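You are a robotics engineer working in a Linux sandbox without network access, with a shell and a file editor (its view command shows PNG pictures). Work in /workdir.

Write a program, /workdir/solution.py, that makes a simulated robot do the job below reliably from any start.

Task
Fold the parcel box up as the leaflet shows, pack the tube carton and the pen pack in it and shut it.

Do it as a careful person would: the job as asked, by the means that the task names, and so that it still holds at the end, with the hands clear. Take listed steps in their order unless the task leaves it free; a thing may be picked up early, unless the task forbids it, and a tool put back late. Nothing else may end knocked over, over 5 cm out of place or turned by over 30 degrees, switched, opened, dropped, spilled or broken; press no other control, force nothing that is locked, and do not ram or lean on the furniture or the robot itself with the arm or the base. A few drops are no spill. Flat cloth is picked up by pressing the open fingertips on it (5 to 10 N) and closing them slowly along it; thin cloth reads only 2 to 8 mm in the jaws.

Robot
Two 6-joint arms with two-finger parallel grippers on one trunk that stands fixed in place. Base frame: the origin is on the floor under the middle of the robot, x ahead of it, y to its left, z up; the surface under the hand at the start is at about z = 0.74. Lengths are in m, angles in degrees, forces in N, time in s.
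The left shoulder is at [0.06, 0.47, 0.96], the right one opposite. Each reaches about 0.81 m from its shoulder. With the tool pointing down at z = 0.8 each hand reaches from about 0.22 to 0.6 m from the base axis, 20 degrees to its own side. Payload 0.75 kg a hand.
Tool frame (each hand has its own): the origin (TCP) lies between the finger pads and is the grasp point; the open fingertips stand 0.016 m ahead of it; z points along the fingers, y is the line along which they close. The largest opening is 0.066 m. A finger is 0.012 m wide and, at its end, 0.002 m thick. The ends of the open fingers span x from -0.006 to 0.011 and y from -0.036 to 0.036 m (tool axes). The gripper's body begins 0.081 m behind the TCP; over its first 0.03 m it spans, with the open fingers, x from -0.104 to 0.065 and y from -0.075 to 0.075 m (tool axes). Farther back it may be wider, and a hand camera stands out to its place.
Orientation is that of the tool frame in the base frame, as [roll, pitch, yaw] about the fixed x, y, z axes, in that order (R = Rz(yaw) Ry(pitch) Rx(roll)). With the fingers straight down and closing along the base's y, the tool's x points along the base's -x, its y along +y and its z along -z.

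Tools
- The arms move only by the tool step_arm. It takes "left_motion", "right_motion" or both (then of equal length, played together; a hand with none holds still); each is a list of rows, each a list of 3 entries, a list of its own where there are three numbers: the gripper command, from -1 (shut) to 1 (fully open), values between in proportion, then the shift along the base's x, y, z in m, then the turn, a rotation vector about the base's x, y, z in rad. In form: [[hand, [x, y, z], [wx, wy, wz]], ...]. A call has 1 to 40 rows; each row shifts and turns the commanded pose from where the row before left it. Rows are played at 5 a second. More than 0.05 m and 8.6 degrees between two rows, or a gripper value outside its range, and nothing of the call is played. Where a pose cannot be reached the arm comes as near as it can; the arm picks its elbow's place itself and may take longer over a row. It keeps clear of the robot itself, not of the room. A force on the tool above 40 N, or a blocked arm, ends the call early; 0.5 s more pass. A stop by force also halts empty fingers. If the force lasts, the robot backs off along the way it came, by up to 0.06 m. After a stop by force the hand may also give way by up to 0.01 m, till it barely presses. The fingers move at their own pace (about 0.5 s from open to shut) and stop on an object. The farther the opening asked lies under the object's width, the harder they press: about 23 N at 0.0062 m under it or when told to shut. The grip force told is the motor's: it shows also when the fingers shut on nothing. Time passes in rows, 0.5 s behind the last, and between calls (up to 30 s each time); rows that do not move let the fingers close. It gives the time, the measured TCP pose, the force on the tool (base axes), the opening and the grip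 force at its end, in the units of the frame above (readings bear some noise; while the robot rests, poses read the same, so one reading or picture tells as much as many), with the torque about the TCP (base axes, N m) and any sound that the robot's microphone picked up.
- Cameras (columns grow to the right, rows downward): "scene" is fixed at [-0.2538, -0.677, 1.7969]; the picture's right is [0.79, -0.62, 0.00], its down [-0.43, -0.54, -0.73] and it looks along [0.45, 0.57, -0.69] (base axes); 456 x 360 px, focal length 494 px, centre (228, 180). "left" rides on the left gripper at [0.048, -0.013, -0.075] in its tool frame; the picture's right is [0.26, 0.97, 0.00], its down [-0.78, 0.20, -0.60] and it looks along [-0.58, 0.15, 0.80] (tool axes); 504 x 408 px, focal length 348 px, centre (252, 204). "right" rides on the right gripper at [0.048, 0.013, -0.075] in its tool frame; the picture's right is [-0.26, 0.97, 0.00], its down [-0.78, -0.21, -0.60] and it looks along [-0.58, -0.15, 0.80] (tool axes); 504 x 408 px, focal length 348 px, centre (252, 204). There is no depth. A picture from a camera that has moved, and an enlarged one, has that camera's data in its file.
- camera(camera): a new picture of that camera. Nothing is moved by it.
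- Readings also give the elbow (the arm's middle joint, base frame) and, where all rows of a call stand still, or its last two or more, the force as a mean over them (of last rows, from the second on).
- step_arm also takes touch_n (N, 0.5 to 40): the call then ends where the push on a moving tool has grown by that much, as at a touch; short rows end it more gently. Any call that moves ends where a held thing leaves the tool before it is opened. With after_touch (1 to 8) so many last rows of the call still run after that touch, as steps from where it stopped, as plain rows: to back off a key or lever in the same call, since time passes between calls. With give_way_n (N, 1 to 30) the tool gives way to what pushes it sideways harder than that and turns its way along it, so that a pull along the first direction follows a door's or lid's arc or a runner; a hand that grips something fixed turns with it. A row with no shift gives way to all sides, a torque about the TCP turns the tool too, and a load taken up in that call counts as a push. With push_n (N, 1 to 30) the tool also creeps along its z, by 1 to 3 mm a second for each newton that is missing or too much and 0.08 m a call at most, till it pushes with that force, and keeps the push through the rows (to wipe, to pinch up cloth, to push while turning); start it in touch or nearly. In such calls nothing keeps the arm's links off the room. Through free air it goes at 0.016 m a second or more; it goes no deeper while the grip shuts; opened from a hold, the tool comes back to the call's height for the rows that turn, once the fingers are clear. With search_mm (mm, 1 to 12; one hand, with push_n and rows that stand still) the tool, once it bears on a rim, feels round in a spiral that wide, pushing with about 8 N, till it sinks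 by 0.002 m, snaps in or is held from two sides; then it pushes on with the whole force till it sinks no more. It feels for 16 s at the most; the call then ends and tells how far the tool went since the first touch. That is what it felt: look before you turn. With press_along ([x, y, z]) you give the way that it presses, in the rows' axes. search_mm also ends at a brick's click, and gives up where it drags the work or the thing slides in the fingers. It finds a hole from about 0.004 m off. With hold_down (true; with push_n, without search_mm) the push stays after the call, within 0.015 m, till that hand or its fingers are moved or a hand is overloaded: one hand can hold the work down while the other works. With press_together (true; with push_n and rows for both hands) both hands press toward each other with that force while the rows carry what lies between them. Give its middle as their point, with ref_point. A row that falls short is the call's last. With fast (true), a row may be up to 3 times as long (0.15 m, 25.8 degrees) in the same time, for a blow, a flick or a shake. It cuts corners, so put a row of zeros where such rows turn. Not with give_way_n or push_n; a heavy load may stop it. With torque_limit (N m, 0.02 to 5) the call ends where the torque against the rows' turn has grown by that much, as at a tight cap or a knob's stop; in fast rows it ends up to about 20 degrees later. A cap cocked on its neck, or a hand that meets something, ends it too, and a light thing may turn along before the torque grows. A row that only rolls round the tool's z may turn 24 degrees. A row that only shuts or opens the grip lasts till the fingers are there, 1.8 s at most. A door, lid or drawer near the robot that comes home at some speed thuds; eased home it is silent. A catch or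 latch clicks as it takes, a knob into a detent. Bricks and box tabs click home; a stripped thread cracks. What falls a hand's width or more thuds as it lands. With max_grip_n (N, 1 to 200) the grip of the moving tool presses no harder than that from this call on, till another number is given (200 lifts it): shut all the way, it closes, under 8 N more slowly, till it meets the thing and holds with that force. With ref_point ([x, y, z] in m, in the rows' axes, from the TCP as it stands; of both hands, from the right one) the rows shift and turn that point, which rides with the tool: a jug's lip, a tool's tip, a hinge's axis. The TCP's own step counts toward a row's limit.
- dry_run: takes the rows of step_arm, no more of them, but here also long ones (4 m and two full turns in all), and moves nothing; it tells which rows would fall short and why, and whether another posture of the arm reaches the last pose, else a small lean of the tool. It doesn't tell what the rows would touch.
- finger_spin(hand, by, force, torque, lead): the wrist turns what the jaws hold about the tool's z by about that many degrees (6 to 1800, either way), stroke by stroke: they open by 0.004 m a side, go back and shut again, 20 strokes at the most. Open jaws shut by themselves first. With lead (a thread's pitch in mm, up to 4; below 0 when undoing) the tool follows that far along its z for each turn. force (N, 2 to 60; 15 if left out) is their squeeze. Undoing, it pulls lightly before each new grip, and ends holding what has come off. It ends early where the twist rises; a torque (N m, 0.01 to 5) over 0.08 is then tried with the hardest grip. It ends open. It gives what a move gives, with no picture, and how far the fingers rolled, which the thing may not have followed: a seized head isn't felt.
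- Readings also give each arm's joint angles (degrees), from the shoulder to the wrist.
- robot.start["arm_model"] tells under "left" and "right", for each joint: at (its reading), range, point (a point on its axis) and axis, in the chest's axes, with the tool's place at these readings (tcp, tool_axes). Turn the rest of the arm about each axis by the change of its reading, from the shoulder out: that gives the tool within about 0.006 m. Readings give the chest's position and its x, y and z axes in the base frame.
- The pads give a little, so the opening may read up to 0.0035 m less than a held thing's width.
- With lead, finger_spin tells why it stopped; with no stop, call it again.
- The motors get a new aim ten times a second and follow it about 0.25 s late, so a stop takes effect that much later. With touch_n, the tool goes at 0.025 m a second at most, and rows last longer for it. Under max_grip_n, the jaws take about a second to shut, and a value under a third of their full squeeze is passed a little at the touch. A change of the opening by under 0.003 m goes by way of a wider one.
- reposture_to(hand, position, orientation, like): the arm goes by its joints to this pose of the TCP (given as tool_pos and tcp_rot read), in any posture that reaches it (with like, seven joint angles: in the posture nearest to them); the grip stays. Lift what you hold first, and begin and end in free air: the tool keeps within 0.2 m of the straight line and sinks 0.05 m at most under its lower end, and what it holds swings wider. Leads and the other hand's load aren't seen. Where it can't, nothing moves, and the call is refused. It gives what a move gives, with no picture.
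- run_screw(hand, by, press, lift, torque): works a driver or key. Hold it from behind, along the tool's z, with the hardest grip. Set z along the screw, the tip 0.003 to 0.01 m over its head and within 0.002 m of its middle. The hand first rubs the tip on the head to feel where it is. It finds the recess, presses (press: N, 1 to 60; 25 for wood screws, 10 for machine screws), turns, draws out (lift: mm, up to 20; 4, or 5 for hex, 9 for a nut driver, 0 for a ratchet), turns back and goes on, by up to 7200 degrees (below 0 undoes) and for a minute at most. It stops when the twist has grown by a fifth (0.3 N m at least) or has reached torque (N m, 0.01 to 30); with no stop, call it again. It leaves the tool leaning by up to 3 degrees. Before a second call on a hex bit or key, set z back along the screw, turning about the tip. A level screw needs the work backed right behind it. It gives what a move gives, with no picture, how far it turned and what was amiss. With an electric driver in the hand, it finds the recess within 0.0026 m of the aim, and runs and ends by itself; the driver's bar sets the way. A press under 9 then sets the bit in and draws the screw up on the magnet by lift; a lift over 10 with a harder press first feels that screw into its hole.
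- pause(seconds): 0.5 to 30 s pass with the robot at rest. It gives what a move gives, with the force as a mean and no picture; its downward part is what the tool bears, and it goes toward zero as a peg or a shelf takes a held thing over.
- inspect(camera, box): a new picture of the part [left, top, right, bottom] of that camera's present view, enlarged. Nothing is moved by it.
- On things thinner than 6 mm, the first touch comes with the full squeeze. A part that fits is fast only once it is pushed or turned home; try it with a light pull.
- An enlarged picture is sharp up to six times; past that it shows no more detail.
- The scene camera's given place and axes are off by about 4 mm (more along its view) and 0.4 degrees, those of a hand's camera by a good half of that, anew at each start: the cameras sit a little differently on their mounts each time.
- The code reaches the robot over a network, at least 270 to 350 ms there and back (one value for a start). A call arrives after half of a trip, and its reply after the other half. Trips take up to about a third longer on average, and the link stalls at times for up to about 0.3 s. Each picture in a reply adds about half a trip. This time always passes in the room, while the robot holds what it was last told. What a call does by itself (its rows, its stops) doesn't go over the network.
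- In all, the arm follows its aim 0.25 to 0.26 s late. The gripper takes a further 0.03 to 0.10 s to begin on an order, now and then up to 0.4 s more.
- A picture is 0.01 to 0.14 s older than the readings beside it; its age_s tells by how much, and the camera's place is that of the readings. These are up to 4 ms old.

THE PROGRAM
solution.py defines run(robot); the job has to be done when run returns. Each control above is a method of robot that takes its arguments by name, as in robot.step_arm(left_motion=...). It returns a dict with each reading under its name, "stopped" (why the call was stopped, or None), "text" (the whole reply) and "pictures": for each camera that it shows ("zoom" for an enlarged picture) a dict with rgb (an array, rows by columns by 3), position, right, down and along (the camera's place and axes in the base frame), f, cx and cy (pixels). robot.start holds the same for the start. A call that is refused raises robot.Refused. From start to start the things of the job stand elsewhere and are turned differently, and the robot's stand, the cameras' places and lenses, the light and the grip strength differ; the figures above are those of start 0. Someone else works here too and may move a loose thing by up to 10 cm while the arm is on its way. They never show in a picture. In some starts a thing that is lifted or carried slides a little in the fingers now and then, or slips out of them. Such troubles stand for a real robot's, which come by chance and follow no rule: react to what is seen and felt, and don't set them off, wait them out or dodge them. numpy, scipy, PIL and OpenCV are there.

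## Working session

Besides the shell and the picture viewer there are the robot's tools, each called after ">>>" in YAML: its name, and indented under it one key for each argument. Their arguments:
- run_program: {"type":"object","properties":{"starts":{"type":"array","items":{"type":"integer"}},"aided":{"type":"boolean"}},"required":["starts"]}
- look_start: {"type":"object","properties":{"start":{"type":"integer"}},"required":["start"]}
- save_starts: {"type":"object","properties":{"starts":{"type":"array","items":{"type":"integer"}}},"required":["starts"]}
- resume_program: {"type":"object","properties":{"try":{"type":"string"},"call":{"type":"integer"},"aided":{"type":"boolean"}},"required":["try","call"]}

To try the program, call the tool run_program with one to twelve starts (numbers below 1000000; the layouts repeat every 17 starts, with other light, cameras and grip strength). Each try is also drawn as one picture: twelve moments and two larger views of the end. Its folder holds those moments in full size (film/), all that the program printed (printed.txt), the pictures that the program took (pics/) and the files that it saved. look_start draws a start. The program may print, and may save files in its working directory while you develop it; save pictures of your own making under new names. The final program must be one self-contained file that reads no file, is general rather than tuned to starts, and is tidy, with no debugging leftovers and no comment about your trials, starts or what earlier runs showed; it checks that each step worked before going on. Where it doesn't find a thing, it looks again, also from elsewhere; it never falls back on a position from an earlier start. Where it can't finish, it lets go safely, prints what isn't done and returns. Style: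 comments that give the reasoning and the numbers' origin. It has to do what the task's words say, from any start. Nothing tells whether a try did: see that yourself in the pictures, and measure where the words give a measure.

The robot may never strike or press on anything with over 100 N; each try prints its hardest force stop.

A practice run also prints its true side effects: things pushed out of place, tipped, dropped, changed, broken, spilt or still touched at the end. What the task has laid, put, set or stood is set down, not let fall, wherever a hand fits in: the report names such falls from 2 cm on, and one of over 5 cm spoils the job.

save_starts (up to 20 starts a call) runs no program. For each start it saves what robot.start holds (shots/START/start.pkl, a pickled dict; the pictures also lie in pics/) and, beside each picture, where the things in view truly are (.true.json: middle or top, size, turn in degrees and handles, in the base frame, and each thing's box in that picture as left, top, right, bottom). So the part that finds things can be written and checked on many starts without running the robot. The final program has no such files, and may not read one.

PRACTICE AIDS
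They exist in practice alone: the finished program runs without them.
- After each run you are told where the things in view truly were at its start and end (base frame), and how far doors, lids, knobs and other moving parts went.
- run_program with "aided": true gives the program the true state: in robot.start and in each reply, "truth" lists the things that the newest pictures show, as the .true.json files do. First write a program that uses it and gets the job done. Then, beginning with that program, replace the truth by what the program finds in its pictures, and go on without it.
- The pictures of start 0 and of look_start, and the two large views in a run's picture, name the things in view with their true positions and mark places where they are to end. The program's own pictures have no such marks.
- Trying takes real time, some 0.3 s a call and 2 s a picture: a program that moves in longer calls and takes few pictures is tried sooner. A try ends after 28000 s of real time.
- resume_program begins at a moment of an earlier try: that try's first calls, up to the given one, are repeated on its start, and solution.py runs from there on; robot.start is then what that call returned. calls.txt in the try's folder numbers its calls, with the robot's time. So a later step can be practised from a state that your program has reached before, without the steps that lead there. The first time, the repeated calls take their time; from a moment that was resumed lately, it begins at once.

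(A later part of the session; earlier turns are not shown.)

```bash
cd /workdir; for s in 44 48 50 51 45 49; do echo "--- $s"; grep -E "back up|above|laid|up again|TROUBLE|^== .*(back wall|wings)" runs/069_start$s/notes.txt | sed -E 's/(FW|WT|IW|FS|FFE|NS|NFE|FBE|NBE)=(8[0-9]|9[0-9]|nan) //g' | cut -c1-220; done
```

```text
--- 44
== 294 t=772 raising the back wall: @0.389,0.068,90 moved [-2.7 -5.  -0.2] err [-1.7 -3.  -0.2] sh 1.00 {}
309 back up BW=27 LID=96 @0.388,0.070,90 r [  3.6  -7.8 200.2] F[-2.1 -3.3  0.7] w65.8 l [-95.1  23.1  34.1] F[-0.1  0.3  7.8] w1.7
== 315 t=835 raising the back wall: BW=9 LID=43 @0.387,0.069,90 moved [-1.6  1.3 -0.4] err [-1.2 -2.7 -0.7] sh 0.91 {'BW': 4}
== 319 t=843 raising the back wall: BW=9 LID=43 @0.387,0.069,90 moved [-1.4  1.3 -0.2] err [-1.1 -2.7 -0.5] sh 0.62 {'BW': 30, 'LID': 19}
== 322 t=851 raising the back wall: BW=9 LID=43 @0.387,0.069,90 moved [-3.4  1.3 -0.6] err [-3.1 -2.7 -0.9] sh 0.61 {'BW': 30, 'LID': 20}
326 above BW=9 LID=43 @0.387,0.069,90 r [  -5.5 -134.1   70.6] F[-3.2 -3.4  0.2] w0.0 l [-2.8 11.9  2.9] F[-1.   1.2 14.9] w0.0
328 laid @0.388,0.069,90 r [  -9.1 -174.4    2.4] F[-1.  -0.6 18.6] w0.0 l [-3.7 11.7  2.8] F[-0.2  1.6 15.2] w0.0
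330 up again BW=2 LID=6 @0.388,0.069,90 r [  -7.1 -172.1   59.4] F[-0.2 -1.2 -0.7] w0.0 l [-3.7 11.6  2.9] F[-1.8  2.2 17.1] w0.0
== 335 t=904 folding the wings and the flap: BW=2 LID=6 @0.387,0.069,90 moved [ 1.8 -0.1  0.4] err [-1.3 -2.8 -0.5] sh 1.00 {'BW': 4}
== 339 t=912 folding the wings and the flap: BW=2 LID=6 @0.387,0.069,90 moved [ 1.7 -0.1  0.4] err [-1.4 -2.8 -0.5] sh 0.94 {'BW': 4}
== 347 t=932 folding the wings and the flap: BW=3 LID=8 @0.406,0.160,90 moved [-0.4 -2.1  0.3] err [-1.4 -2.1  0.3] sh 0.99 {}
== 374 t=996 folding the wings and the flap: BW=3 LID=6 NW=96 @0.411,0.161,89 moved [ 5.3  1.  -1.9] err [-0.9 -2.7 -0.5] sh 0.97 {'NW': 95}
== 382 t=1017 folding the wings and the flap: BW=3 LID=7 NW=96 @0.362,0.164,91 moved [0.8 1.7 0.7] err [-1.2 -2.3 -0.3] sh 0.98 {}
== 406 t=1072 folding the wings and the flap: BW=3 LID=6 FaW=98 NW=96 @0.361,0.165,91 moved [-1.3  1.5 -0.1] err [-0.8 -2.3 -0.4] sh 0.98 {'FaW': 96}
== 421 t=1115 folding the wings and the flap: BW=3 LID=6 FL=62 FaW=97 NW=96 @0.362,0.166,90 moved [ 0.1  1.  -0.4] err [-1.7 -2.2  0.2] sh 0.99 {'FL': 78}
== 428 t=1136 folding the wings and the flap: BW=3 LID=7 FL=62 FaW=97 NW=96 @0.394,0.029,90 moved [1.9 1.2 0.4] err [-2.1 -2.8  0.4] sh 0.93 {'FL': 78}
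436 back up BW=37 LID=85 FL=62 FaW=100 NBE=140 NW=100 @0.395,0.029,-270 r [  2.3 -16.7 186. ] F[-1.9 -4.   2.2] w65.8 l [-95.   24.3  33. ] F[-0.2  0.5  8.1] w1.9
== 442 t=1178 folding the wings and the flap: BW=7 LID=33 FL=62 FaW=97 NW=96 @0.396,0.029,91 moved [2.1 0.2 0.3] err [-2.  -2.6 -0.3] sh 0.90 {'BW': 5, 'FL': 78}
== 446 t=1185 folding the wings and the flap: BW=7 LID=33 FL=62 FaW=97 NW=96 @0.396,0.029,91 moved [2.3 0.2 0.4] err [-1.8 -2.6 -0.2] sh 0.90 {'BW': 5, 'FL': 78}
454 back up BW=40 LID=83 FL=62 FaW=100 NBE=140 NW=100 @0.396,0.028,-270 r [  1.  -12.6 186.8] F[-3.2 -3.8  1.6] w65.8 l [-95.2  23.1  33.9] F[-0.  -0.5 13.7] w1.6
== 460 t=1228 folding the wings and the flap: BW=7 LID=35 FL=62 FaW=97 NW=96 @0.397,0.030,91 moved [0.6 0.6 0.3] err [-2.2 -2.9  0.1] sh 0.89 {'BW': 7, 'FL': 77}
== 464 t=1236 folding the wings and the flap: BW=7 LID=35 FL=62 FaW=97 NW=96 @0.397,0.030,91 moved [0.7 0.6 0.4] err [-2.1 -3.   0.2] sh 0.90 {'BW': 6, 'FL': 77}
== 474 t=1257 folding the wings and the flap: BW=7 LID=34 FL=62 FaW=97 NW=96 @0.394,0.031,91 moved [1.4 2.8 0.6] err [-2.6 -3.2 -0.4] sh 0.89 {'FL': 77}
484 back up BW=38 LID=83 FL=62 FaW=98 NBE=132 NW=98 @0.395,0.036,-268 r [  6.9 -24.6 186.8] F[-3.  -4.3  3. ] w65.8 l [-95.   25.   33.9] F[0.1 2.  2. ] w2.0
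== 489 t=1300 folding the wings and the flap: BW=12 LID=35 FL=62 FaW=97 NW=96 @0.393,0.033,91 moved [0.1 2.2 0.2] err [-1.5 -3.1 -0.2] sh 0.91 {'BW': 25, 'LID': 19, 'FL': 75}
== 493 t=1307 folding the wings and the flap: BW=12 LID=35 FL=62 FaW=97 NW=96 @0.393,0.033,91 moved [0.2 2.2 0.3] err [-1.3 -3.1 -0.1] sh 0.89 {'BW': 12, 'FL': 77}
--- 48
== 307 t=802 raising the back wall: @0.392,0.066,90 moved [ 1.  -1.2  0.5] err [-1.   2.8  0.5] sh 0.99 {'FBE': 88}
322 back up BW=58 LID=64 @0.391,0.070,-269 r [  5.   -1.8 200. ] F[-2.5 -3.7  0.5] w65.8 l [-90.7  27.7  33.7] F[ 0.5 -0.3 12.9] w1.9
== 328 t=866 raising the back wall: BW=21 LID=29 @0.391,0.070,91 moved [-1.5  3.7  0.9] err [-1.5  2.5  0.3] sh 0.87 {'BW': 24, 'FBE': 88}
== 332 t=873 raising the back wall: BW=21 LID=29 @0.391,0.070,91 moved [-1.4  3.5  0.8] err [-1.4  2.3  0.2] sh 0.90 {'BW': 24, 'FBE': 88}
341 back up BW=60 LID=62 @0.385,0.072,-268 r [  7.7  -0.3 201.8] F[-2.7 -4.   0.3] w65.8 l [-90.   27.8  34.4] F[ 1.4 -1.  15.1] w2.1
== 347 t=922 raising the back wall: BW=22 LID=28 @0.385,0.073,91 moved [-5.7  3.8  0.6] err [-1.1  3.2  0.8] sh 0.89 {'BW': 25}
== 351 t=930 raising the back wall: BW=22 LID=28 @0.385,0.073,91 moved [-5.6  3.7  0.5] err [-1.   3.   0.8] sh 0.91 {'BW': 24, 'FBE': 88}
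== 360 t=950 raising the back wall: BW=22 LID=28 @0.389,0.067,89 moved [-2.5  0.2 -1. ] err [-1.5  3.2 -0. ] sh 0.90 {'FBE': 88}
368 back up BW=63 LID=59 @0.388,0.068,89 r [  3.9   0.8 200.1] F[-2.5 -3.1  0.2] w65.8 l [-90.4  28.6  35. ] F[ 0.4  0.2 10.4] w1.7
== 374 t=995 raising the back wall: BW=19 LID=29 @0.388,0.068,89 moved [-0.6  0.1  0.4] err [-1.1  2.3  0.4] sh 0.93 {'BW': 22, 'FBE': 89}
== 378 t=1002 raising the back wall: BW=19 LID=29 @0.388,0.068,89 moved [-0.6 -0.   0.4] err [-1.1  2.2  0.4] sh 0.92 {'BW': 22, 'FBE': 89}
--- 50
== 272 t=711 raising the back wall: @0.389,-0.068,-90 moved [-0.8  1.9  0.1] err [ 0.2 -0.1  0.1] sh 0.99 {}
287 back up BW=91 LID=24 @0.390,-0.071,-91 l [  3.8  -4.9 201.4] F[-2.5 -4.  -0.2] w66.1 r [-91.6  27.6  34.3] F[ 1.  -1.2  8.3] w2.0
== 293 t=773 raising the back wall: BW=38 LID=8 @0.389,-0.070,-91 moved [ 0.5 -2.1 -0.6] err [ 0.7 -0.2  0.5] sh 0.96 {'BW': 39}
296 above BW=38 LID=8 @0.389,-0.070,-91 l [  -0.8 -132.9   74.7] F[-3.3 -4.1  0.1] w0.2 r [ 2.8 16.1  2.9] F[-1.   0.1 13.7] w0.0
298 laid @0.389,-0.070,-91 l [  -3.4 -172.8    2.5] F[-0.9 -1.8 19.4] w0.2 r [ 2.9 16.   2.8] F[-0.3 -0.3 14.8] w0.0
300 up again BW=2 LID=3 @0.389,-0.070,-91 l [  -2.9 -171.8   56.2] F[ 0.5  0.4 -2. ] w0.2 r [ 2.9 16.   2.8] F[-0.8  0.7 16.5] w0.0
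== 305 t=824 folding the wings and the flap: BW=2 LID=3 @0.389,-0.070,-91 moved [-0.1 -0.1  0. ] err [ 0.6 -0.3  0.5] sh 0.99 {'BW': 4}
== 309 t=831 folding the wings and the flap: BW=2 LID=3 @0.389,-0.070,-91 moved [-0.3  0.4 -0. ] err [0.4 0.1 0.5] sh 0.98 {'BW': 4}
313 above BW=2 LID=3 @0.389,-0.070,-91 l [  -2.3 -169.6   27.9] F[-1.5 -2.9  0.1] w0.0 r [-0.7 18.   3. ] F[ 1.1 -1.  15.8] w0.0
315 laid @0.389,-0.070,-91 l [  -5.1 -174.6    2.6] F[2.7 3.1 8.2] w0.0 r [-0.7 17.9  3. ] F[ 0.7 -0.6 17.1] w0.0
317 up again BW=2 LID=3 @0.389,-0.070,-91 l [  -2.2 -171.8   56.3] F[-0.3  0.6 -1.7] w0.0 r [-0.7 17.9  2.9] F[-0.3  1.1 17.4] w0.0
== 322 t=880 folding the wings and the flap: BW=2 LID=3 @0.389,-0.070,-91 moved [ 0.1 -0.4  0. ] err [ 0.5 -0.3  0.5] sh 1.00 {'BW': 3}
== 326 t=887 folding the wings and the flap: BW=2 LID=3 @0.389,-0.070,-91 moved [-0.1 -0.1 -0. ] err [0.3 0.  0.4] sh 0.99 {'BW': 3}
329 above BW=2 LID=3 @0.389,-0.070,-91 l [  -2.6 -169.    28.2] F[-1.9 -2.7  1. ] w0.0 r [ 1.  16.4  2.8] F[-2.8  4.  17.9] w0.0
331 laid @0.389,-0.070,-91 l [  -5.1 -175.8    2.8] F[1.7 1.5 5.2] w0.0 r [ 1.1 16.2  2.8] F[-2.5  3.4 17.9] w0.0
333 up again BW=2 LID=3 @0.389,-0.070,-91 l [  -0.5 -171.6   55.7] F[-1.   0.2 -1.9] w0.0 r [ 1.3 16.   2.8] F[-2.1  3.4 17.5] w0.0
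== 338 t=935 folding the wings and the flap: BW=2 LID=3 @0.389,-0.070,-91 moved [0.7 0.4 0.1] err [1.  0.5 0.6] sh 1.00 {'BW': 3}
== 342 t=942 folding the wings and the flap: BW=2 LID=3 @0.389,-0.070,-91 moved [0.5 0.7 0.1] err [0.8 0.7 0.5] sh 1.00 {'BW': 3}
--- 51
== 322 t=858 raising the back wall: @0.395,0.064,89 moved [-2.9 -4.9 -1.6] err [-7.9  1.1 -0.6] sh 0.82 {'FFE': 82, 'NFE': 81}
== 326 t=865 raising the back wall: @0.395,0.064,89 moved [-3.4 -4.5 -0.9] err [-8.4  1.5  0.1] sh 0.87 {'FFE': 82, 'NFE': 81}
344 back up BW=64 LID=57 @0.394,0.066,89 r [ -3.1   0.1 203.8] F[-0.9 -0.9  1.6] w65.7 l [-101.9   26.1   34.2] F[ 1. -2.  6.] w1.7
== 350 t=930 raising the back wall: BW=24 LID=26 @0.394,0.066,89 moved [-2.9  2.4 -0.2] err [-10.3   1.9  -0.1] sh 0.75 {'BW': 27, 'FFE': 82, 'NFE': 81}
== 354 t=938 raising the back wall: BW=24 LID=26 @0.394,0.066,89 moved [-2.8  2.4 -0.2] err [-10.2   1.9  -0.1] sh 0.76 {'BW': 27, 'NFE': 81}
== 357 t=946 raising the back wall: BW=24 LID=26 @0.394,0.066,89 moved [-1.4  2.7  0. ] err [-8.7  2.2  0.1] sh 0.92 {'BW': 26, 'FFE': 82, 'NFE': 81}
365 back up BW=65 LID=56 @0.397,0.065,89 r [ -8.    1.3 201.6] F[-2.  -3.1 -0.7] w65.7 l [-102.3   26.8   34.8] F[-0.1  0.7 11.5] w1.6
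== 371 t=995 raising the back wall: BW=27 LID=27 @0.399,0.066,89 moved [ 3.8 -0.4  0.3] err [-10.    1.7   0.5] sh 0.89 {'BW': 29, 'FFE': 83, 'NFE': 82}
== 375 t=1003 raising the back wall: BW=27 LID=27 @0.399,0.066,89 moved [ 3.6 -0.6  0.5] err [-10.1   1.5   0.6] sh 0.88 {'BW': 29, 'NFE': 82}
378 above BW=27 LID=27 @0.399,0.066,89 r [  -9.5 -128.    69.1] F[-1.5 -3.3  0.8] w0.0 l [-10.2  14.7   3.9] F[-1.4  0.7 15.2] w0.0
380 laid @0.399,0.066,89 r [ -11.  -171.5    2.7] F[-1.7  0.1 19.5] w0.0 l [-10.   14.6   3.8] F[-0.3 -0.  15.8] w0.0
382 up again BW=3 LID=6 @0.399,0.066,89 r [  -8.4 -169.9   58.6] F[ 1.4  1.1 -2.1] w0.0 l [-10.   14.6   3.9] F[-1.3  1.1 17.2] w0.0
== 387 t=1054 folding the wings and the flap: BW=3 LID=6 @0.399,0.066,89 moved [ 0.6 -0.3  0.1] err [-9.5  1.2  0.6] sh 0.93 {'BW': 7}
== 391 t=1062 folding the wings and the flap: BW=3 LID=6 @0.399,0.066,89 moved [ 0.8 -0.1  0.2] err [-9.4  1.5  0.7] sh 0.92 {'BW': 6}
== 401 t=1086 folding the wings and the flap: BW=4 LID=7 @0.414,0.159,90 moved [ 0.2  0.4 -0.1] err [-8.8  1.4 -0.1] sh 0.98 {}
== 428 t=1152 folding the wings and the flap: BW=4 LID=5 NW=96 @0.422,0.159,87 moved [ 7.9  0.3 -2.6] err [-8.9  1.4  0.3] sh 0.97 {'NW': 95}
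== 436 t=1174 folding the wings and the flap: BW=5 LID=6 NW=96 @0.370,0.156,90 moved [ 0.6 -1.2  0.1] err [-9.4  2.8  0.1] sh 0.99 {}
== 457 t=1227 folding the wings and the flap: BW=5 LID=5 FaW=99 NW=96 @0.370,0.156,90 moved [-0.3 -0.6 -0.2] err [-9.1  2.1 -0.1] sh 0.97 {'FaW': 98}
== 472 t=1271 folding the wings and the flap: BW=5 LID=5 FL=68 FaW=99 NW=96 @0.371,0.156,89 moved [ 0.9  0.8 -0.4] err [-9.1  2.9  0.5] sh 0.98 {'FL': 65}
== 476 t=1278 folding the wings and the flap: BW=5 LID=5 FL=68 FaW=99 NW=96 @0.371,0.156,89 moved [ 0.9  0.8 -0.4] err [-9.2  2.8  0.5] sh 0.97 {'FL': 68}
== 485 t=1300 folding the wings and the flap: BW=5 LID=6 FL=68 FaW=99 NW=96 @0.403,0.025,90 moved [5.3 2.  0.2] err [-7.7  2.   0.2] sh 0.66 {}
== 489 t=1308 folding the wings and the flap: BW=5 LID=6 FL=68 FaW=99 NW=96 @0.403,0.025,90 moved [4.8 1.9 0.3] err [-8.2  1.9  0.3] sh 0.74 {}
== 492 t=1314 folding the wings and the flap: BW=5 LID=6 FL=68 FaW=99 NW=96 @0.403,0.025,90 moved [4.3 3.  0.4] err [-8.7  3.   0.4] sh 0.89 {}
502 back up BW=70 LID=50 FL=68 FaW=99 NW=96 @0.406,0.027,-269 r [-10.1  -9.1 182.7] F[-3.  -3.8  0.1] w65.7 l [-102.4   27.3   34.3] F[ 0.3 -0.8  5.6] w2.0
== 508 t=1363 folding the wings and the flap: BW=27 LID=16 FL=68 FaW=99 NW=96 @0.407,0.027,91 moved [2.9 0.2 0.6] err [-9.9  1.1  0. ] sh 0.77 {'BW': 30}
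== 512 t=1372 folding the wings and the flap: BW=27 LID=16 FL=68 FaW=99 NW=96 @0.407,0.027,91 moved [3.  0.4 0.6] err [-9.8  1.3  0.1] sh 0.81 {'BW': 30}
== 515 t=1381 folding the wings and the flap: BW=27 LID=16 FL=68 FaW=99 NW=96 @0.407,0.027,91 moved [4.8 1.5 0.6] err [-7.9  2.5  0.1] sh 0.92 {'BW': 27}
== 525 t=1403 folding the wings and the flap: BW=26 LID=16 FL=68 FaW=99 NW=96 @0.401,0.025,90 moved [1.3 2.1 0.4] err [-9.7  2.1  0.4] sh 0.75 {}
== 529 t=1411 folding the wings and the flap: BW=26 LID=16 FL=68 FaW=99 NW=96 @0.401,0.025,90 moved [2.2 2.2 0.4] err [-8.8  2.2  0.4] sh 0.83 {}
== 532 t=1417 folding the wings and the flap: BW=26 LID=16 FL=68 FaW=99 NW=96 @0.401,0.025,90 moved [3.6 3.2 0.4] err [-7.4  3.2  0.4] sh 0.92 {}
540 back up BW=75 LID=45 FL=68 FaW=99 NW=96 @0.405,0.025,-270 r [ -8.7  -7.8 182.8] F[-2.6 -2.9  1.4] w65.7 l [-102.9   27.1   34. ] F[-0.5 -1.2 10. ] w1.9
== 546 t=1463 folding the wings and the flap: BW=32 LID=17 FL=68 FaW=99 NW=96 @0.405,0.025,91 moved [ 1.9 -1.6  0.2] err [-9.5  1.5 -0.5] sh 0.73 {'BW': 38, 'LID': 10}
== 550 t=1472 folding the wings and the flap: BW=32 LID=17 FL=68 FaW=99 NW=96 @0.405,0.025,91 moved [ 2.  -1.6  0.2] err [-9.4  1.5 -0.4] sh 0.77 {'BW': 34}
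== 553 t=1480 folding the wings and the flap: BW=32 LID=17 FL=68 FaW=99 NW=96 @0.405,0.025,91 moved [4.3 0.4 0.2] err [-7.1  3.5 -0.5] sh 0.85 {'BW': 32}
--- 45
== 325 t=842 raising the back wall: @0.387,0.070,90 moved [-0.7 -4.4  0. ] err [ 2.3 -4.4  0. ] sh 0.96 {}
340 back up BW=87 LID=28 @0.386,0.072,-269 r [  8.9  -9.  202.1] F[-1.2 -2.9  1.6] w65.8 l [-89.5  24.1  33.5] F[ 1.7 -2.8  4.4] w1.9
== 346 t=905 raising the back wall: BW=36 LID=12 @0.385,0.072,91 moved [-1.9  1.5  0.2] err [ 2.5 -4.9 -0.8] sh 0.85 {'BW': 38}
== 350 t=914 raising the back wall: BW=36 LID=12 @0.385,0.072,91 moved [-1.7  1.8  0.2] err [ 2.6 -4.6 -0.8] sh 0.91 {'BW': 37}
354 above BW=36 LID=12 @0.385,0.072,-269 r [   0.6 -135.1   75.5] F[-2.6 -4.   0.9] w0.3 l [ 3.  10.7  2.5] F[-1.1  2.9 18.3] w0.0
356 laid @0.385,0.072,-269 r [  -0.4 -177.3    3.4] F[-0.3  1.2 19.2] w0.3 l [ 3.2 10.5  2.4] F[-0.8  1.8 16.1] w0.0
358 up again BW=3 LID=3 @0.386,0.072,-269 r [   0.2 -175.9   57. ] F[-0.2  0.1 -2. ] w0.3 l [ 2.1 10.4  2.4] F[-1.9  2.3 18.7] w0.0
== 363 t=966 folding the wings and the flap: BW=3 LID=4 @0.386,0.072,91 moved [-0.4 -0.2 -0. ] err [ 1.3 -4.9 -0.8] sh 0.96 {'BW': 6}
== 367 t=973 folding the wings and the flap: BW=3 LID=4 @0.386,0.072,91 moved [-0.4  0.   0.1] err [ 1.2 -4.6 -0.7] sh 0.98 {'BW': 5}
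== 376 t=996 folding the wings and the flap: BW=4 LID=4 @0.400,0.162,90 moved [-3.2 -2.1 -0.5] err [ 1.8 -4.1 -0.5] sh 0.96 {}
== 402 t=1059 folding the wings and the flap: BW=4 LID=4 NW=94 @0.402,0.163,89 moved [ 1.7  1.  -1. ] err [ 1.7 -4.3 -0.6] sh 0.98 {'NW': 92}
== 409 t=1079 folding the wings and the flap: BW=4 LID=4 NW=94 @0.359,0.162,91 moved [ 1.4 -2.2  0.2] err [ 2.4 -4.2 -0.8] sh 0.98 {}
== 432 t=1134 folding the wings and the flap: BW=4 LID=4 FaW=100 NW=94 @0.357,0.164,91 moved [-1.9  2.4  0.1] err [ 2.8 -4.2 -0.7] sh 0.99 {'FaW': 99}
== 447 t=1177 folding the wings and the flap: BW=4 LID=4 FL=68 FaW=100 NW=94 @0.358,0.164,91 moved [ 0.4 -0.1 -0.2] err [ 2.1 -4.3 -0.9] sh 0.98 {'FL': 66}
== 451 t=1184 folding the wings and the flap: BW=4 LID=4 FL=68 FaW=100 NW=94 @0.358,0.164,91 moved [ 0.4  0.2 -0.2] err [ 2.2 -4.  -0.8] sh 0.97 {'FL': 68}
== 460 t=1206 folding the wings and the flap: BW=4 LID=4 FL=68 FaW=100 NW=94 @0.389,0.029,90 moved [ 0.7 -0.6 -0.2] err [ 1.7 -4.6 -0.2] sh 0.90 {}
468 back up BW=90 LID=24 FL=68 FaW=100 NW=94 @0.389,0.027,90 r [  7.4 -15.2 183.8] F[-2.2 -3.1  0.8] w66.2 l [-89.2  23.7  33.9] F[-1.1  2.9 14. ] w1.9
== 473 t=1247 folding the wings and the flap: BW=38 LID=8 FL=68 FaW=100 NW=94 @0.389,0.027,90 moved [ 0.2 -2.3 -0.4] err [ 1.9 -4.9 -0.6] sh 0.93 {'BW': 41}
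--- 49
== 330 t=857 raising the back wall: @0.384,-0.067,-89 moved [-2.5  1.   0. ] err [ 3.5 -2.  -1. ] sh 0.98 {}
346 back up BW=85 LID=29 @0.380,-0.074,-90 l [ 12.   -6.7 202. ] F[-3.  -4.8  0.6] w65.8 r [-85.7  24.3  32.8] F[ 2.2 -1.3  5.7] w1.9
== 352 t=922 raising the back wall: BW=35 LID=12 @0.379,-0.074,-89 moved [-4.7 -7.1  0.2] err [ 3.8 -2.1 -0.7] sh 0.93 {'BW': 36}
355 above BW=35 LID=12 @0.379,-0.074,-89 l [   5.2 -131.1   72.6] F[-3.2 -2.5  0.6] w0.0 r [ 5.6 16.8  3.9] F[-3.5  4.3 20.1] w0.0
357 laid @0.379,-0.074,-89 l [   2.6 -171.     2.6] F[ 0.6  0.8 21.1] w0.0 r [ 5.8 16.6  3.9] F[-1.4  1.8 17.3] w0.0
359 up again BW=3 LID=4 @0.380,-0.074,-89 l [   3.2 -169.2   58. ] F[ 0.6  0.3 -2.8] w0.0 r [ 4.9 16.5  3.9] F[-3.1  2.9 20.7] w0.0
== 363 t=973 folding the wings and the flap: BW=3 LID=4 @0.380,-0.074,-89 moved [ 0.6  0.4 -0. ] err [ 3.5 -1.7 -0.7] sh 0.97 {'BW': 5}
== 367 t=981 folding the wings and the flap: BW=3 LID=4 @0.380,-0.074,-89 moved [ 0.6  0.4 -0.1] err [ 3.4 -1.7 -0.8] sh 0.98 {'BW': 4}
== 377 t=1005 folding the wings and the flap: BW=4 LID=4 @0.400,-0.161,-90 moved [-1.  -3.2 -0. ] err [ 4.  -2.2 -0. ] sh 0.99 {}
== 403 t=1068 folding the wings and the flap: BW=4 LID=4 NW=93 @0.403,-0.160,-89 moved [2.4 0.4 0.8] err [ 3.6 -2.1 -0.2] sh 0.97 {'NW': 91}
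== 411 t=1090 folding the wings and the flap: BW=4 LID=4 NW=93 @0.358,-0.160,-90 moved [ 1.8 -1.4 -0.1] err [ 3.8 -1.4 -0.1] sh 0.97 {}
== 434 t=1145 folding the wings and the flap: BW=4 LID=4 FaW=100 NW=93 @0.358,-0.159,-90 moved [-0.7  0.4 -0.2] err [ 3.4 -1.5 -0.2] sh 0.97 {'FaW': 98}
== 448 t=1187 folding the wings and the flap: BW=4 LID=4 FL=69 FaW=100 NW=93 @0.361,-0.159,-89 moved [ 3.  -0.1  1. ] err [ 3.4 -1.6 -0.3] sh 0.98 {'FL': 65}
== 452 t=1195 folding the wings and the flap: BW=4 LID=4 FL=69 FaW=100 NW=93 @0.361,-0.159,-89 moved [ 3.  -0.4  0.9] err [ 3.3 -1.9 -0.3] sh 0.98 {'FL': 67}
== 461 t=1217 folding the wings and the flap: BW=4 LID=4 FL=69 FaW=100 NW=93 @0.388,-0.026,-89 moved [ 2.3 -3.   0.1] err [ 4.3 -2.  -0.9] sh 0.95 {}
469 back up BW=90 LID=25 FL=69 FaW=100 NW=93 @0.389,-0.027,-89 l [  7.5 -11.3 180.9] F[-2.1 -3.1 -0.4] w65.8 r [-86.8  25.9  34.7] F[ 1.1 -1.1 11.1] w2.2
== 475 t=1259 folding the wings and the flap: BW=38 LID=8 FL=68 FaW=100 NW=93 @0.389,-0.027,-90 moved [ 0.3 -0.7 -0.1] err [ 3.6 -1.8  0. ] sh 0.97 {'BW': 38}
```

```bash
cd /workdir; for r in 066 067 068; do grep -E "back up" runs/${r}_start*/notes.txt | sed -E 's/(FW|WT|IW|FS|FFE|NS|NFE)=(8[0-9]|9[0-9]|nan) //g' | cut -c1-200; done; cat src/box.py; cat src/dev.py src/x1.py
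```

```text
runs/068_start18/notes.txt:395 back up BW=82 LID=34 FL=69 FBE=nan FaW=98 NBE=89 NW=96 @0.398,0.030,-269 r [ -1.3 -16.  183.8] F[-1.1 -2.4  1.3] w65.8
runs/068_start19/notes.txt:417 back up BW=91 LID=24 FL=66 FBE=nan FaW=98 NBE=90 NW=97 @0.397,0.029,-269 r [  0.4 -13.9 181.7] F[-1.1 -3.   1.3] w65.7
runs/068_start21/notes.txt:394 back up BW=91 LID=24 FL=67 FBE=nan FaW=99 NBE=90 NW=97 @0.392,0.027,-269 r [  5.5 -13.3 183.2] F[-2.7 -3.9  0.1] w66.1
runs/068_start23/notes.txt:433 back up BW=91 LID=24 FL=66 FBE=nan FaW=98 NBE=90 NW=96 @0.386,0.034,-269 r [  7.  -17.8 181.7] F[-2.6 -4.4  1.4] w65.7
runs/068_start24/notes.txt:421 back up BW=91 LID=25 FL=65 FBE=nan FaW=99 NBE=90 NW=93 @0.386,0.030,-270 r [ 10.8 -13.8 180. ] F[-2.8 -4.   0. ] w65.5
runs/068_start29/notes.txt:421 back up BW=91 LID=25 FL=66 FBE=nan FaW=99 NBE=90 NW=96 @0.393,0.032,-269 r [  3.6 -16.7 181.9] F[-0.9 -3.6  0.8] w66.2
runs/068_start3/notes.txt:396 back up BW=91 LID=25 FL=69 FBE=nan FaW=100 NBE=90 NW=96 @0.394,0.025,-270 r [  0.4 -11.2 181.5] F[-3.  -3.   0.2] w65.9
runs/068_start30/notes.txt:400 back up BW=88 LID=29 FL=67 FBE=nan FaW=99 NBE=89 NW=97 @0.393,0.029,-269 r [  3.4 -11.1 183.6] F[-2.5 -3.2  0.8] w65.8
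runs/068_start31/notes.txt:451 back up BW=88 LID=29 FL=72 FBE=nan FaW=99 NBE=89 NW=94 @0.395,0.027,-270 r [  1.4  -6.6 181.1] F[-1.2 -1.9  1.8] w66.0
runs/068_start32/notes.txt:424 back up BW=91 LID=24 FL=67 FBE=nan FaW=99 NBE=90 NW=94 @0.387,-0.029,-90 l [ 10.  -13.2 182.9] F[-1.8 -3.7  0.1] w66.0
runs/068_start33/notes.txt:380 back up BW=91 LID=24 FL=67 FBE=nan FaW=98 NBE=90 NW=93 @0.392,-0.026,-91 l [  4.8 -13.5 183.6] F[-2.1 -3.8  0.4] w66.0
# ---------------------------------------------------------------------------
# The box
# ---------------------------------------------------------------------------

# The blank as measured in the cameras' pictures, in mm, in its own frame: the
# origin is on the table under the middle of the base, v points to the front
# wall and u to the side wall that is farther from the robot. Each panel has its
# parent, a point on its crease, the way it sticks out, and its outline.
CARD = 2.6


def _both(half):
    return half + [(-u, v) for u, v in reversed(half)]


PANELS = {
    "base": (None, None, None, _both([(91.3, 81.3), (91.3, -81.3)])),
    "front": ("base", (0, 81.3), (0, 1), _both([(92.8, 126.6), (92.8, 87), (91.3, 81.3)])),
    "top": ("front", (0, 126.6), (0, 1), _both([(88.7, 133.3), (88.7, 126.6)])),
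    "inner": ("top", (0, 133.3), (0, 1), _both([(32, 176.5), (34, 179.4), (66, 179.4), (68, 176.5),
                                                (86, 176.5), (88.7, 133.3)])),
    "back": ("base", (0, -81.3), (0, -1), _both([(91.2, -81.3), (91.2, -127.5)])),
    "lid": ("back", (0, -127.5), (0, -1), _both([(86.8, -127.5), (86.8, -279.5)])),
    "flap": ("lid", (0, -279.5), (0, -1), _both([(82.7, -279.5), (70.8, -317.1)])),
}
SIDE_NAME = {1: "far", -1: "near"}
for _s, _name in SIDE_NAME.items():
    for _part, _parent, _crease, _out, _outline in (
            ("side", "base", (91.3, 0), (1, 0), [(91.3, 78.5), (136.6, 78.5), (136.6, -79), (91.3, -79)]),
            ("front ear", _name + " side", (0, 78.5), (0, 1),
             [(94.5, 136.9), (124.5, 136.9), (134.7, 117), (134.7, 78.5), (94.5, 78.5)]),
            ("back ear", _name + " side", (0, -79), (0, -1),
             [(94.4, -79), (134.7, -79), (134.7, -111.2), (124.6, -131.2), (94.4, -131.2)]),
            ("wing", "lid", (86.8, 0), (1, 0),
             [(86.8, -133.5), (93.5, -135), (101.5, -140.5), (109, -148), (116.5, -159.5),
              (124.1, -174.5), (124.1, -259.7), (86.8, -273.8)])):
        PANELS[f"{_name} {_part}"] = (_parent, (_s * _crease[0], _crease[1]), (_s * _out[0], _out[1]),
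                                      [(_s * u, v) for u, v in _outline][::_s])


class Box:
    """Where the blank lies and how far each crease is folded, in degrees."""

    def __init__(self, x, y, heading):
        self.place = np.array([x, y, heading], float)   # heading: direction of v, in rad
        self.angle = {name: 0.0 for name in PANELS}

    def copy(self):
        other = Box(*self.place)
        other.angle = dict(self.angle)
        return other

    @property
    def flip(self):
        """1 if the front wall points to the robot's left, else -1; the work is then mirrored."""
        return 1 if math.sin(self.place[2]) > 0 else -1

    @property
    def axes(self):
        c, s = math.cos(self.place[2]), math.sin(self.place[2])
        return np.array([[s * self.flip, c, 0], [-c * self.flip, s, 0], [0, 0, 1]])

    @property
    def covered(self):
        """Whether the lid has come so far over that it is in the way of a hand at the front wall."""
        return self.angle["back"] + self.angle["lid"] > 125

    def at(self, u, v, z):
        return np.r_[self.place[:2], TABLE] + self.axes @ [u, v, z] / 1000

    def along(self, u, v, z):
        return self.axes @ np.array([u, v, z], float)

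    def local(self, point):
        return (point - np.r_[self.place[:2], TABLE]) @ self.axes * 1000

    def hand(self, lean_u, lean_v, camera=(-1, 0)):
        """Fingers down, the hand leaning toward +u and +v by so many degrees, its camera toward (u, v)."""
        up = self.along(math.tan(math.radians(lean_u)), math.tan(math.radians(lean_v)), 1)
        return tool_axes(-up, self.along(*camera, 0))

    def frame(self, name):
        """(R, t): a point X of the flat blank is now at R X + t, in the box's frame."""
        parent, crease, out, _ = PANELS[name]
        if parent is None:
            return np.eye(3), np.zeros(3)
        R0, t0 = self.frame(parent)
        pivot = np.array([*crease, CARD / 2])
        a = math.radians(self.angle[name])
        R = rot_x(a * out[1]) if out[1] else rot_y(-a * out[0])
        return R0 @ R, R0 @ (pivot - R @ pivot) + t0

    def on(self, name, u, v, z=CARD / 2):
        """Where a point of the flat blank is now, in the base frame."""
        R, t = self.frame(name)
        return self.at(*(R @ [u, v, z] + t))

    def arc(self, name, angle, radius, along, gap=0.0):
        """A point `gap` mm off a panel's outer face, were the panel folded to `angle`.

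        It lies `radius` from the crease, and at the flat blank's u or v = `along` on it.
        """
        parent, crease, out, _ = PANELS[name]
        R, t = self.frame(parent)
        pivot = np.array([along, crease[1], CARD / 2] if out[1] else [crease[0], along, CARD / 2])
        point = pivot + radius * (np.array([*out, 0]) * cos(angle) + UP * sin(angle))
        return self.at(*(R @ point + t)) - self.normal(name, angle) * (CARD / 2 + gap) / 1000

    def normal(self, name, angle):
        """The way to push a panel that stands at `angle` to fold it farther."""
        parent, _, out, _ = PANELS[name]
        return self.axes @ self.frame(parent)[0] @ (UP * cos(angle) - np.array([*out, 0]) * sin(angle))


import pickle,builtins,traceback
NOTES=[]
def print(*a): NOTES.append(' '.join(map(str,a)))
np.set_printoptions(precision=1,suppress=True,linewidth=200)
HIDE=set(); LOG=[]; KNOWN={}
SH_={'near side':'NS','far side':'FS','near front ear':'NFE','far front ear':'FFE','near back ear':'NBE','far back ear':'FBE','front':'FW','top':'WT','inner':'IW','back':'BW','lid':'LID','near wing':'NW','far wing':'FaW','flap':'FL'}
def truth_box(reply,box=None):
    T={t['name']:t for t in reply.get('truth') or []}
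    if 'parcel box' in T:
        t=T['parcel box']; place=[*t['centre'][:2],math.radians(t['yaw']-90)]
        if box is None: box=Box(*place)
        box.place=np.array(place)
    far,near=('left','right') if box.flip>0 else ('right','left')
    M={'front wall':'front','wall top':'top','inner wall':'inner','back wall':'back','lid':'lid','lid flap':'flap'}
    for a,b in((far,'far'),(near,'near')): M.update({a+' side':b+' side',a+' front ear':b+' front ear',a+' back ear':b+' back ear',a+' lid wing':b+' wing'})
    for k,n in M.items():
        if 'parcel box '+k in T: box.angle[n]=T['parcel box '+k]['now']
    return box
def state(box): return ' '.join(f"{SH_[n]}={a:.0f}" for n,a in box.angle.items() if not abs(a)<=1.5 and SH_[n] not in HIDE)+f" @{box.place[0]:.3f},{box.place[1]:.3f},{math.degrees(box.place[2]):.0f}"
class Spy:
    def __init__(s,robot): s.robot=robot; s.start=robot.start; s.Refused=robot.Refused; s.last=robot.start; s.n=0; s.tag=''; s.rig=None
    def __getattr__(s,k):
        f=getattr(s.robot,k)
        def g(**kw):
            r=f(**kw); s.n+=1
            if 'time' in r and 'left_tool_pos' in r: s.last=r
            e=dict(call=k,n=s.n,tag=s.tag,read={a:b for a,b in s.last.items() if a not in('pictures','truth')},truth=r.get('truth'),text=r['text'][:600])
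            if getattr(s,'rig',None): e['cmd']={a.name:(a.sent_p.copy(),a.sent_R.copy(),a.drag.copy(),a.push.copy()) for a in s.rig.arms.values()}
            if k in('camera','inspect'): e.update(cam=kw['camera'],pic=list(r['pictures'].values())[0])
            if 'click' in r['text'] or 'thud' in r['text'] or 'crack' in r['text']:
                i=max(r['text'].find(w) for w in('click','thud','crack')); print('SOUND',s.n,r['text'][max(0,i-40):i+40].replace('\n',' '))
            if r.get('stopped'): print('STOPPED',s.n,r['stopped'][:90])
            for t in r.get('truth') or []: KNOWN[t['name']]=t
            LOG.append(e); return r
        return g
def save(): pickle.dump(LOG,open('log.pkl','wb')); open('notes.txt','w').write('\n'.join(NOTES)+'\n')
def tell(job,tag,*arms):
    if getattr(job,'quiet',0): return
    b=job.box.copy(); b.angle={n:(np.nan if a>1.5 else 0) for n,a in b.angle.items()}; b=truth_box(job.rig.reply,b)
    print(job.rig.robot.n,tag,state(b),*[f"{a.name[0]} {b.local(a.tip())} F{a.force@b.axes} w{a.width*1e3:.1f}" for a in arms])


class DevJob(Job):
    shift=None
    def tell(s,tag,*a): tell(s,tag,*a)
    def true(s): 
        t=truth_box({'truth':list(KNOWN.values())},s.box.copy()); t.place[2]=(t.place[2]+np.pi)%(2*np.pi)-np.pi; return t
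    def seen(s,fit,least):
        rig=s.rig; t=s.true(); b=fit.box
        LOG.append(dict(call='look',tag=s.stage,truth=None,guess=(s.box.place.copy(),dict(s.box.angle)),true=(t.place.copy(),dict(t.angle)),fit=(b.place.copy(),dict(b.angle)),edge=s.eyes.edge,cal={n:(a.offsets,a.mount,a.grey) for n,a in rig.arms.items()}))
        bad={SH_[n]:round(b.angle[n]) for n in b.angle if n in least or (abs(b.angle[n]-t.angle[n])>7 and n not in('top','inner'))}
        print(f"== {rig.robot.n} t={rig.reply['time']:.0f} {s.stage}:",state(t),'moved',(b.place-s.box.place)*[1e3,1e3,57.3],'err',(b.place-t.place)*[1e3,1e3,57.3],f"sh {fit.share:.2f}",bad)
    def spotted(s,pack,centre):
        t=KNOWN.get(pack.name,{}); print(s.rig.robot.n,'glance',pack.name,f"{pack.score:.2f}",(pack.centre-centre)*1e3,'true',t.get('centre'),t.get('yaw'),'err',(pack.centre-t.get('centre',[0,0])[:2])*1e3)
    def viewpoints(s):
        s.rig.robot.tag=s.stage
        yield from super().viewpoints()
    def look(s,*a,**k):
        try: return super().look(*a,**k)
        finally: s.rig.robot.tag=''
def run(robot):
    spy=Spy(robot); rig=Rig(spy); spy.rig=rig; J=DevJob(rig); end='ALL DONE'
    try:
        for name,step in J.steps():
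            J.stage=name; step()
            if name=='finding the things': print('edge',J.eyes.edge)
    except Exception as e: print(traceback.format_exc()); end=f'FAILED in {name}: {e}'
    try:
        J.let_go() if end!='ALL DONE' else 0
        J.park(); rig.pause(10); rig.picture('scene'); print('END',state(J.true()) if J.box else '')
    except Exception: print(traceback.format_exc())
    save(); builtins.print(end,'|',NOTES[-1][-200:])
```

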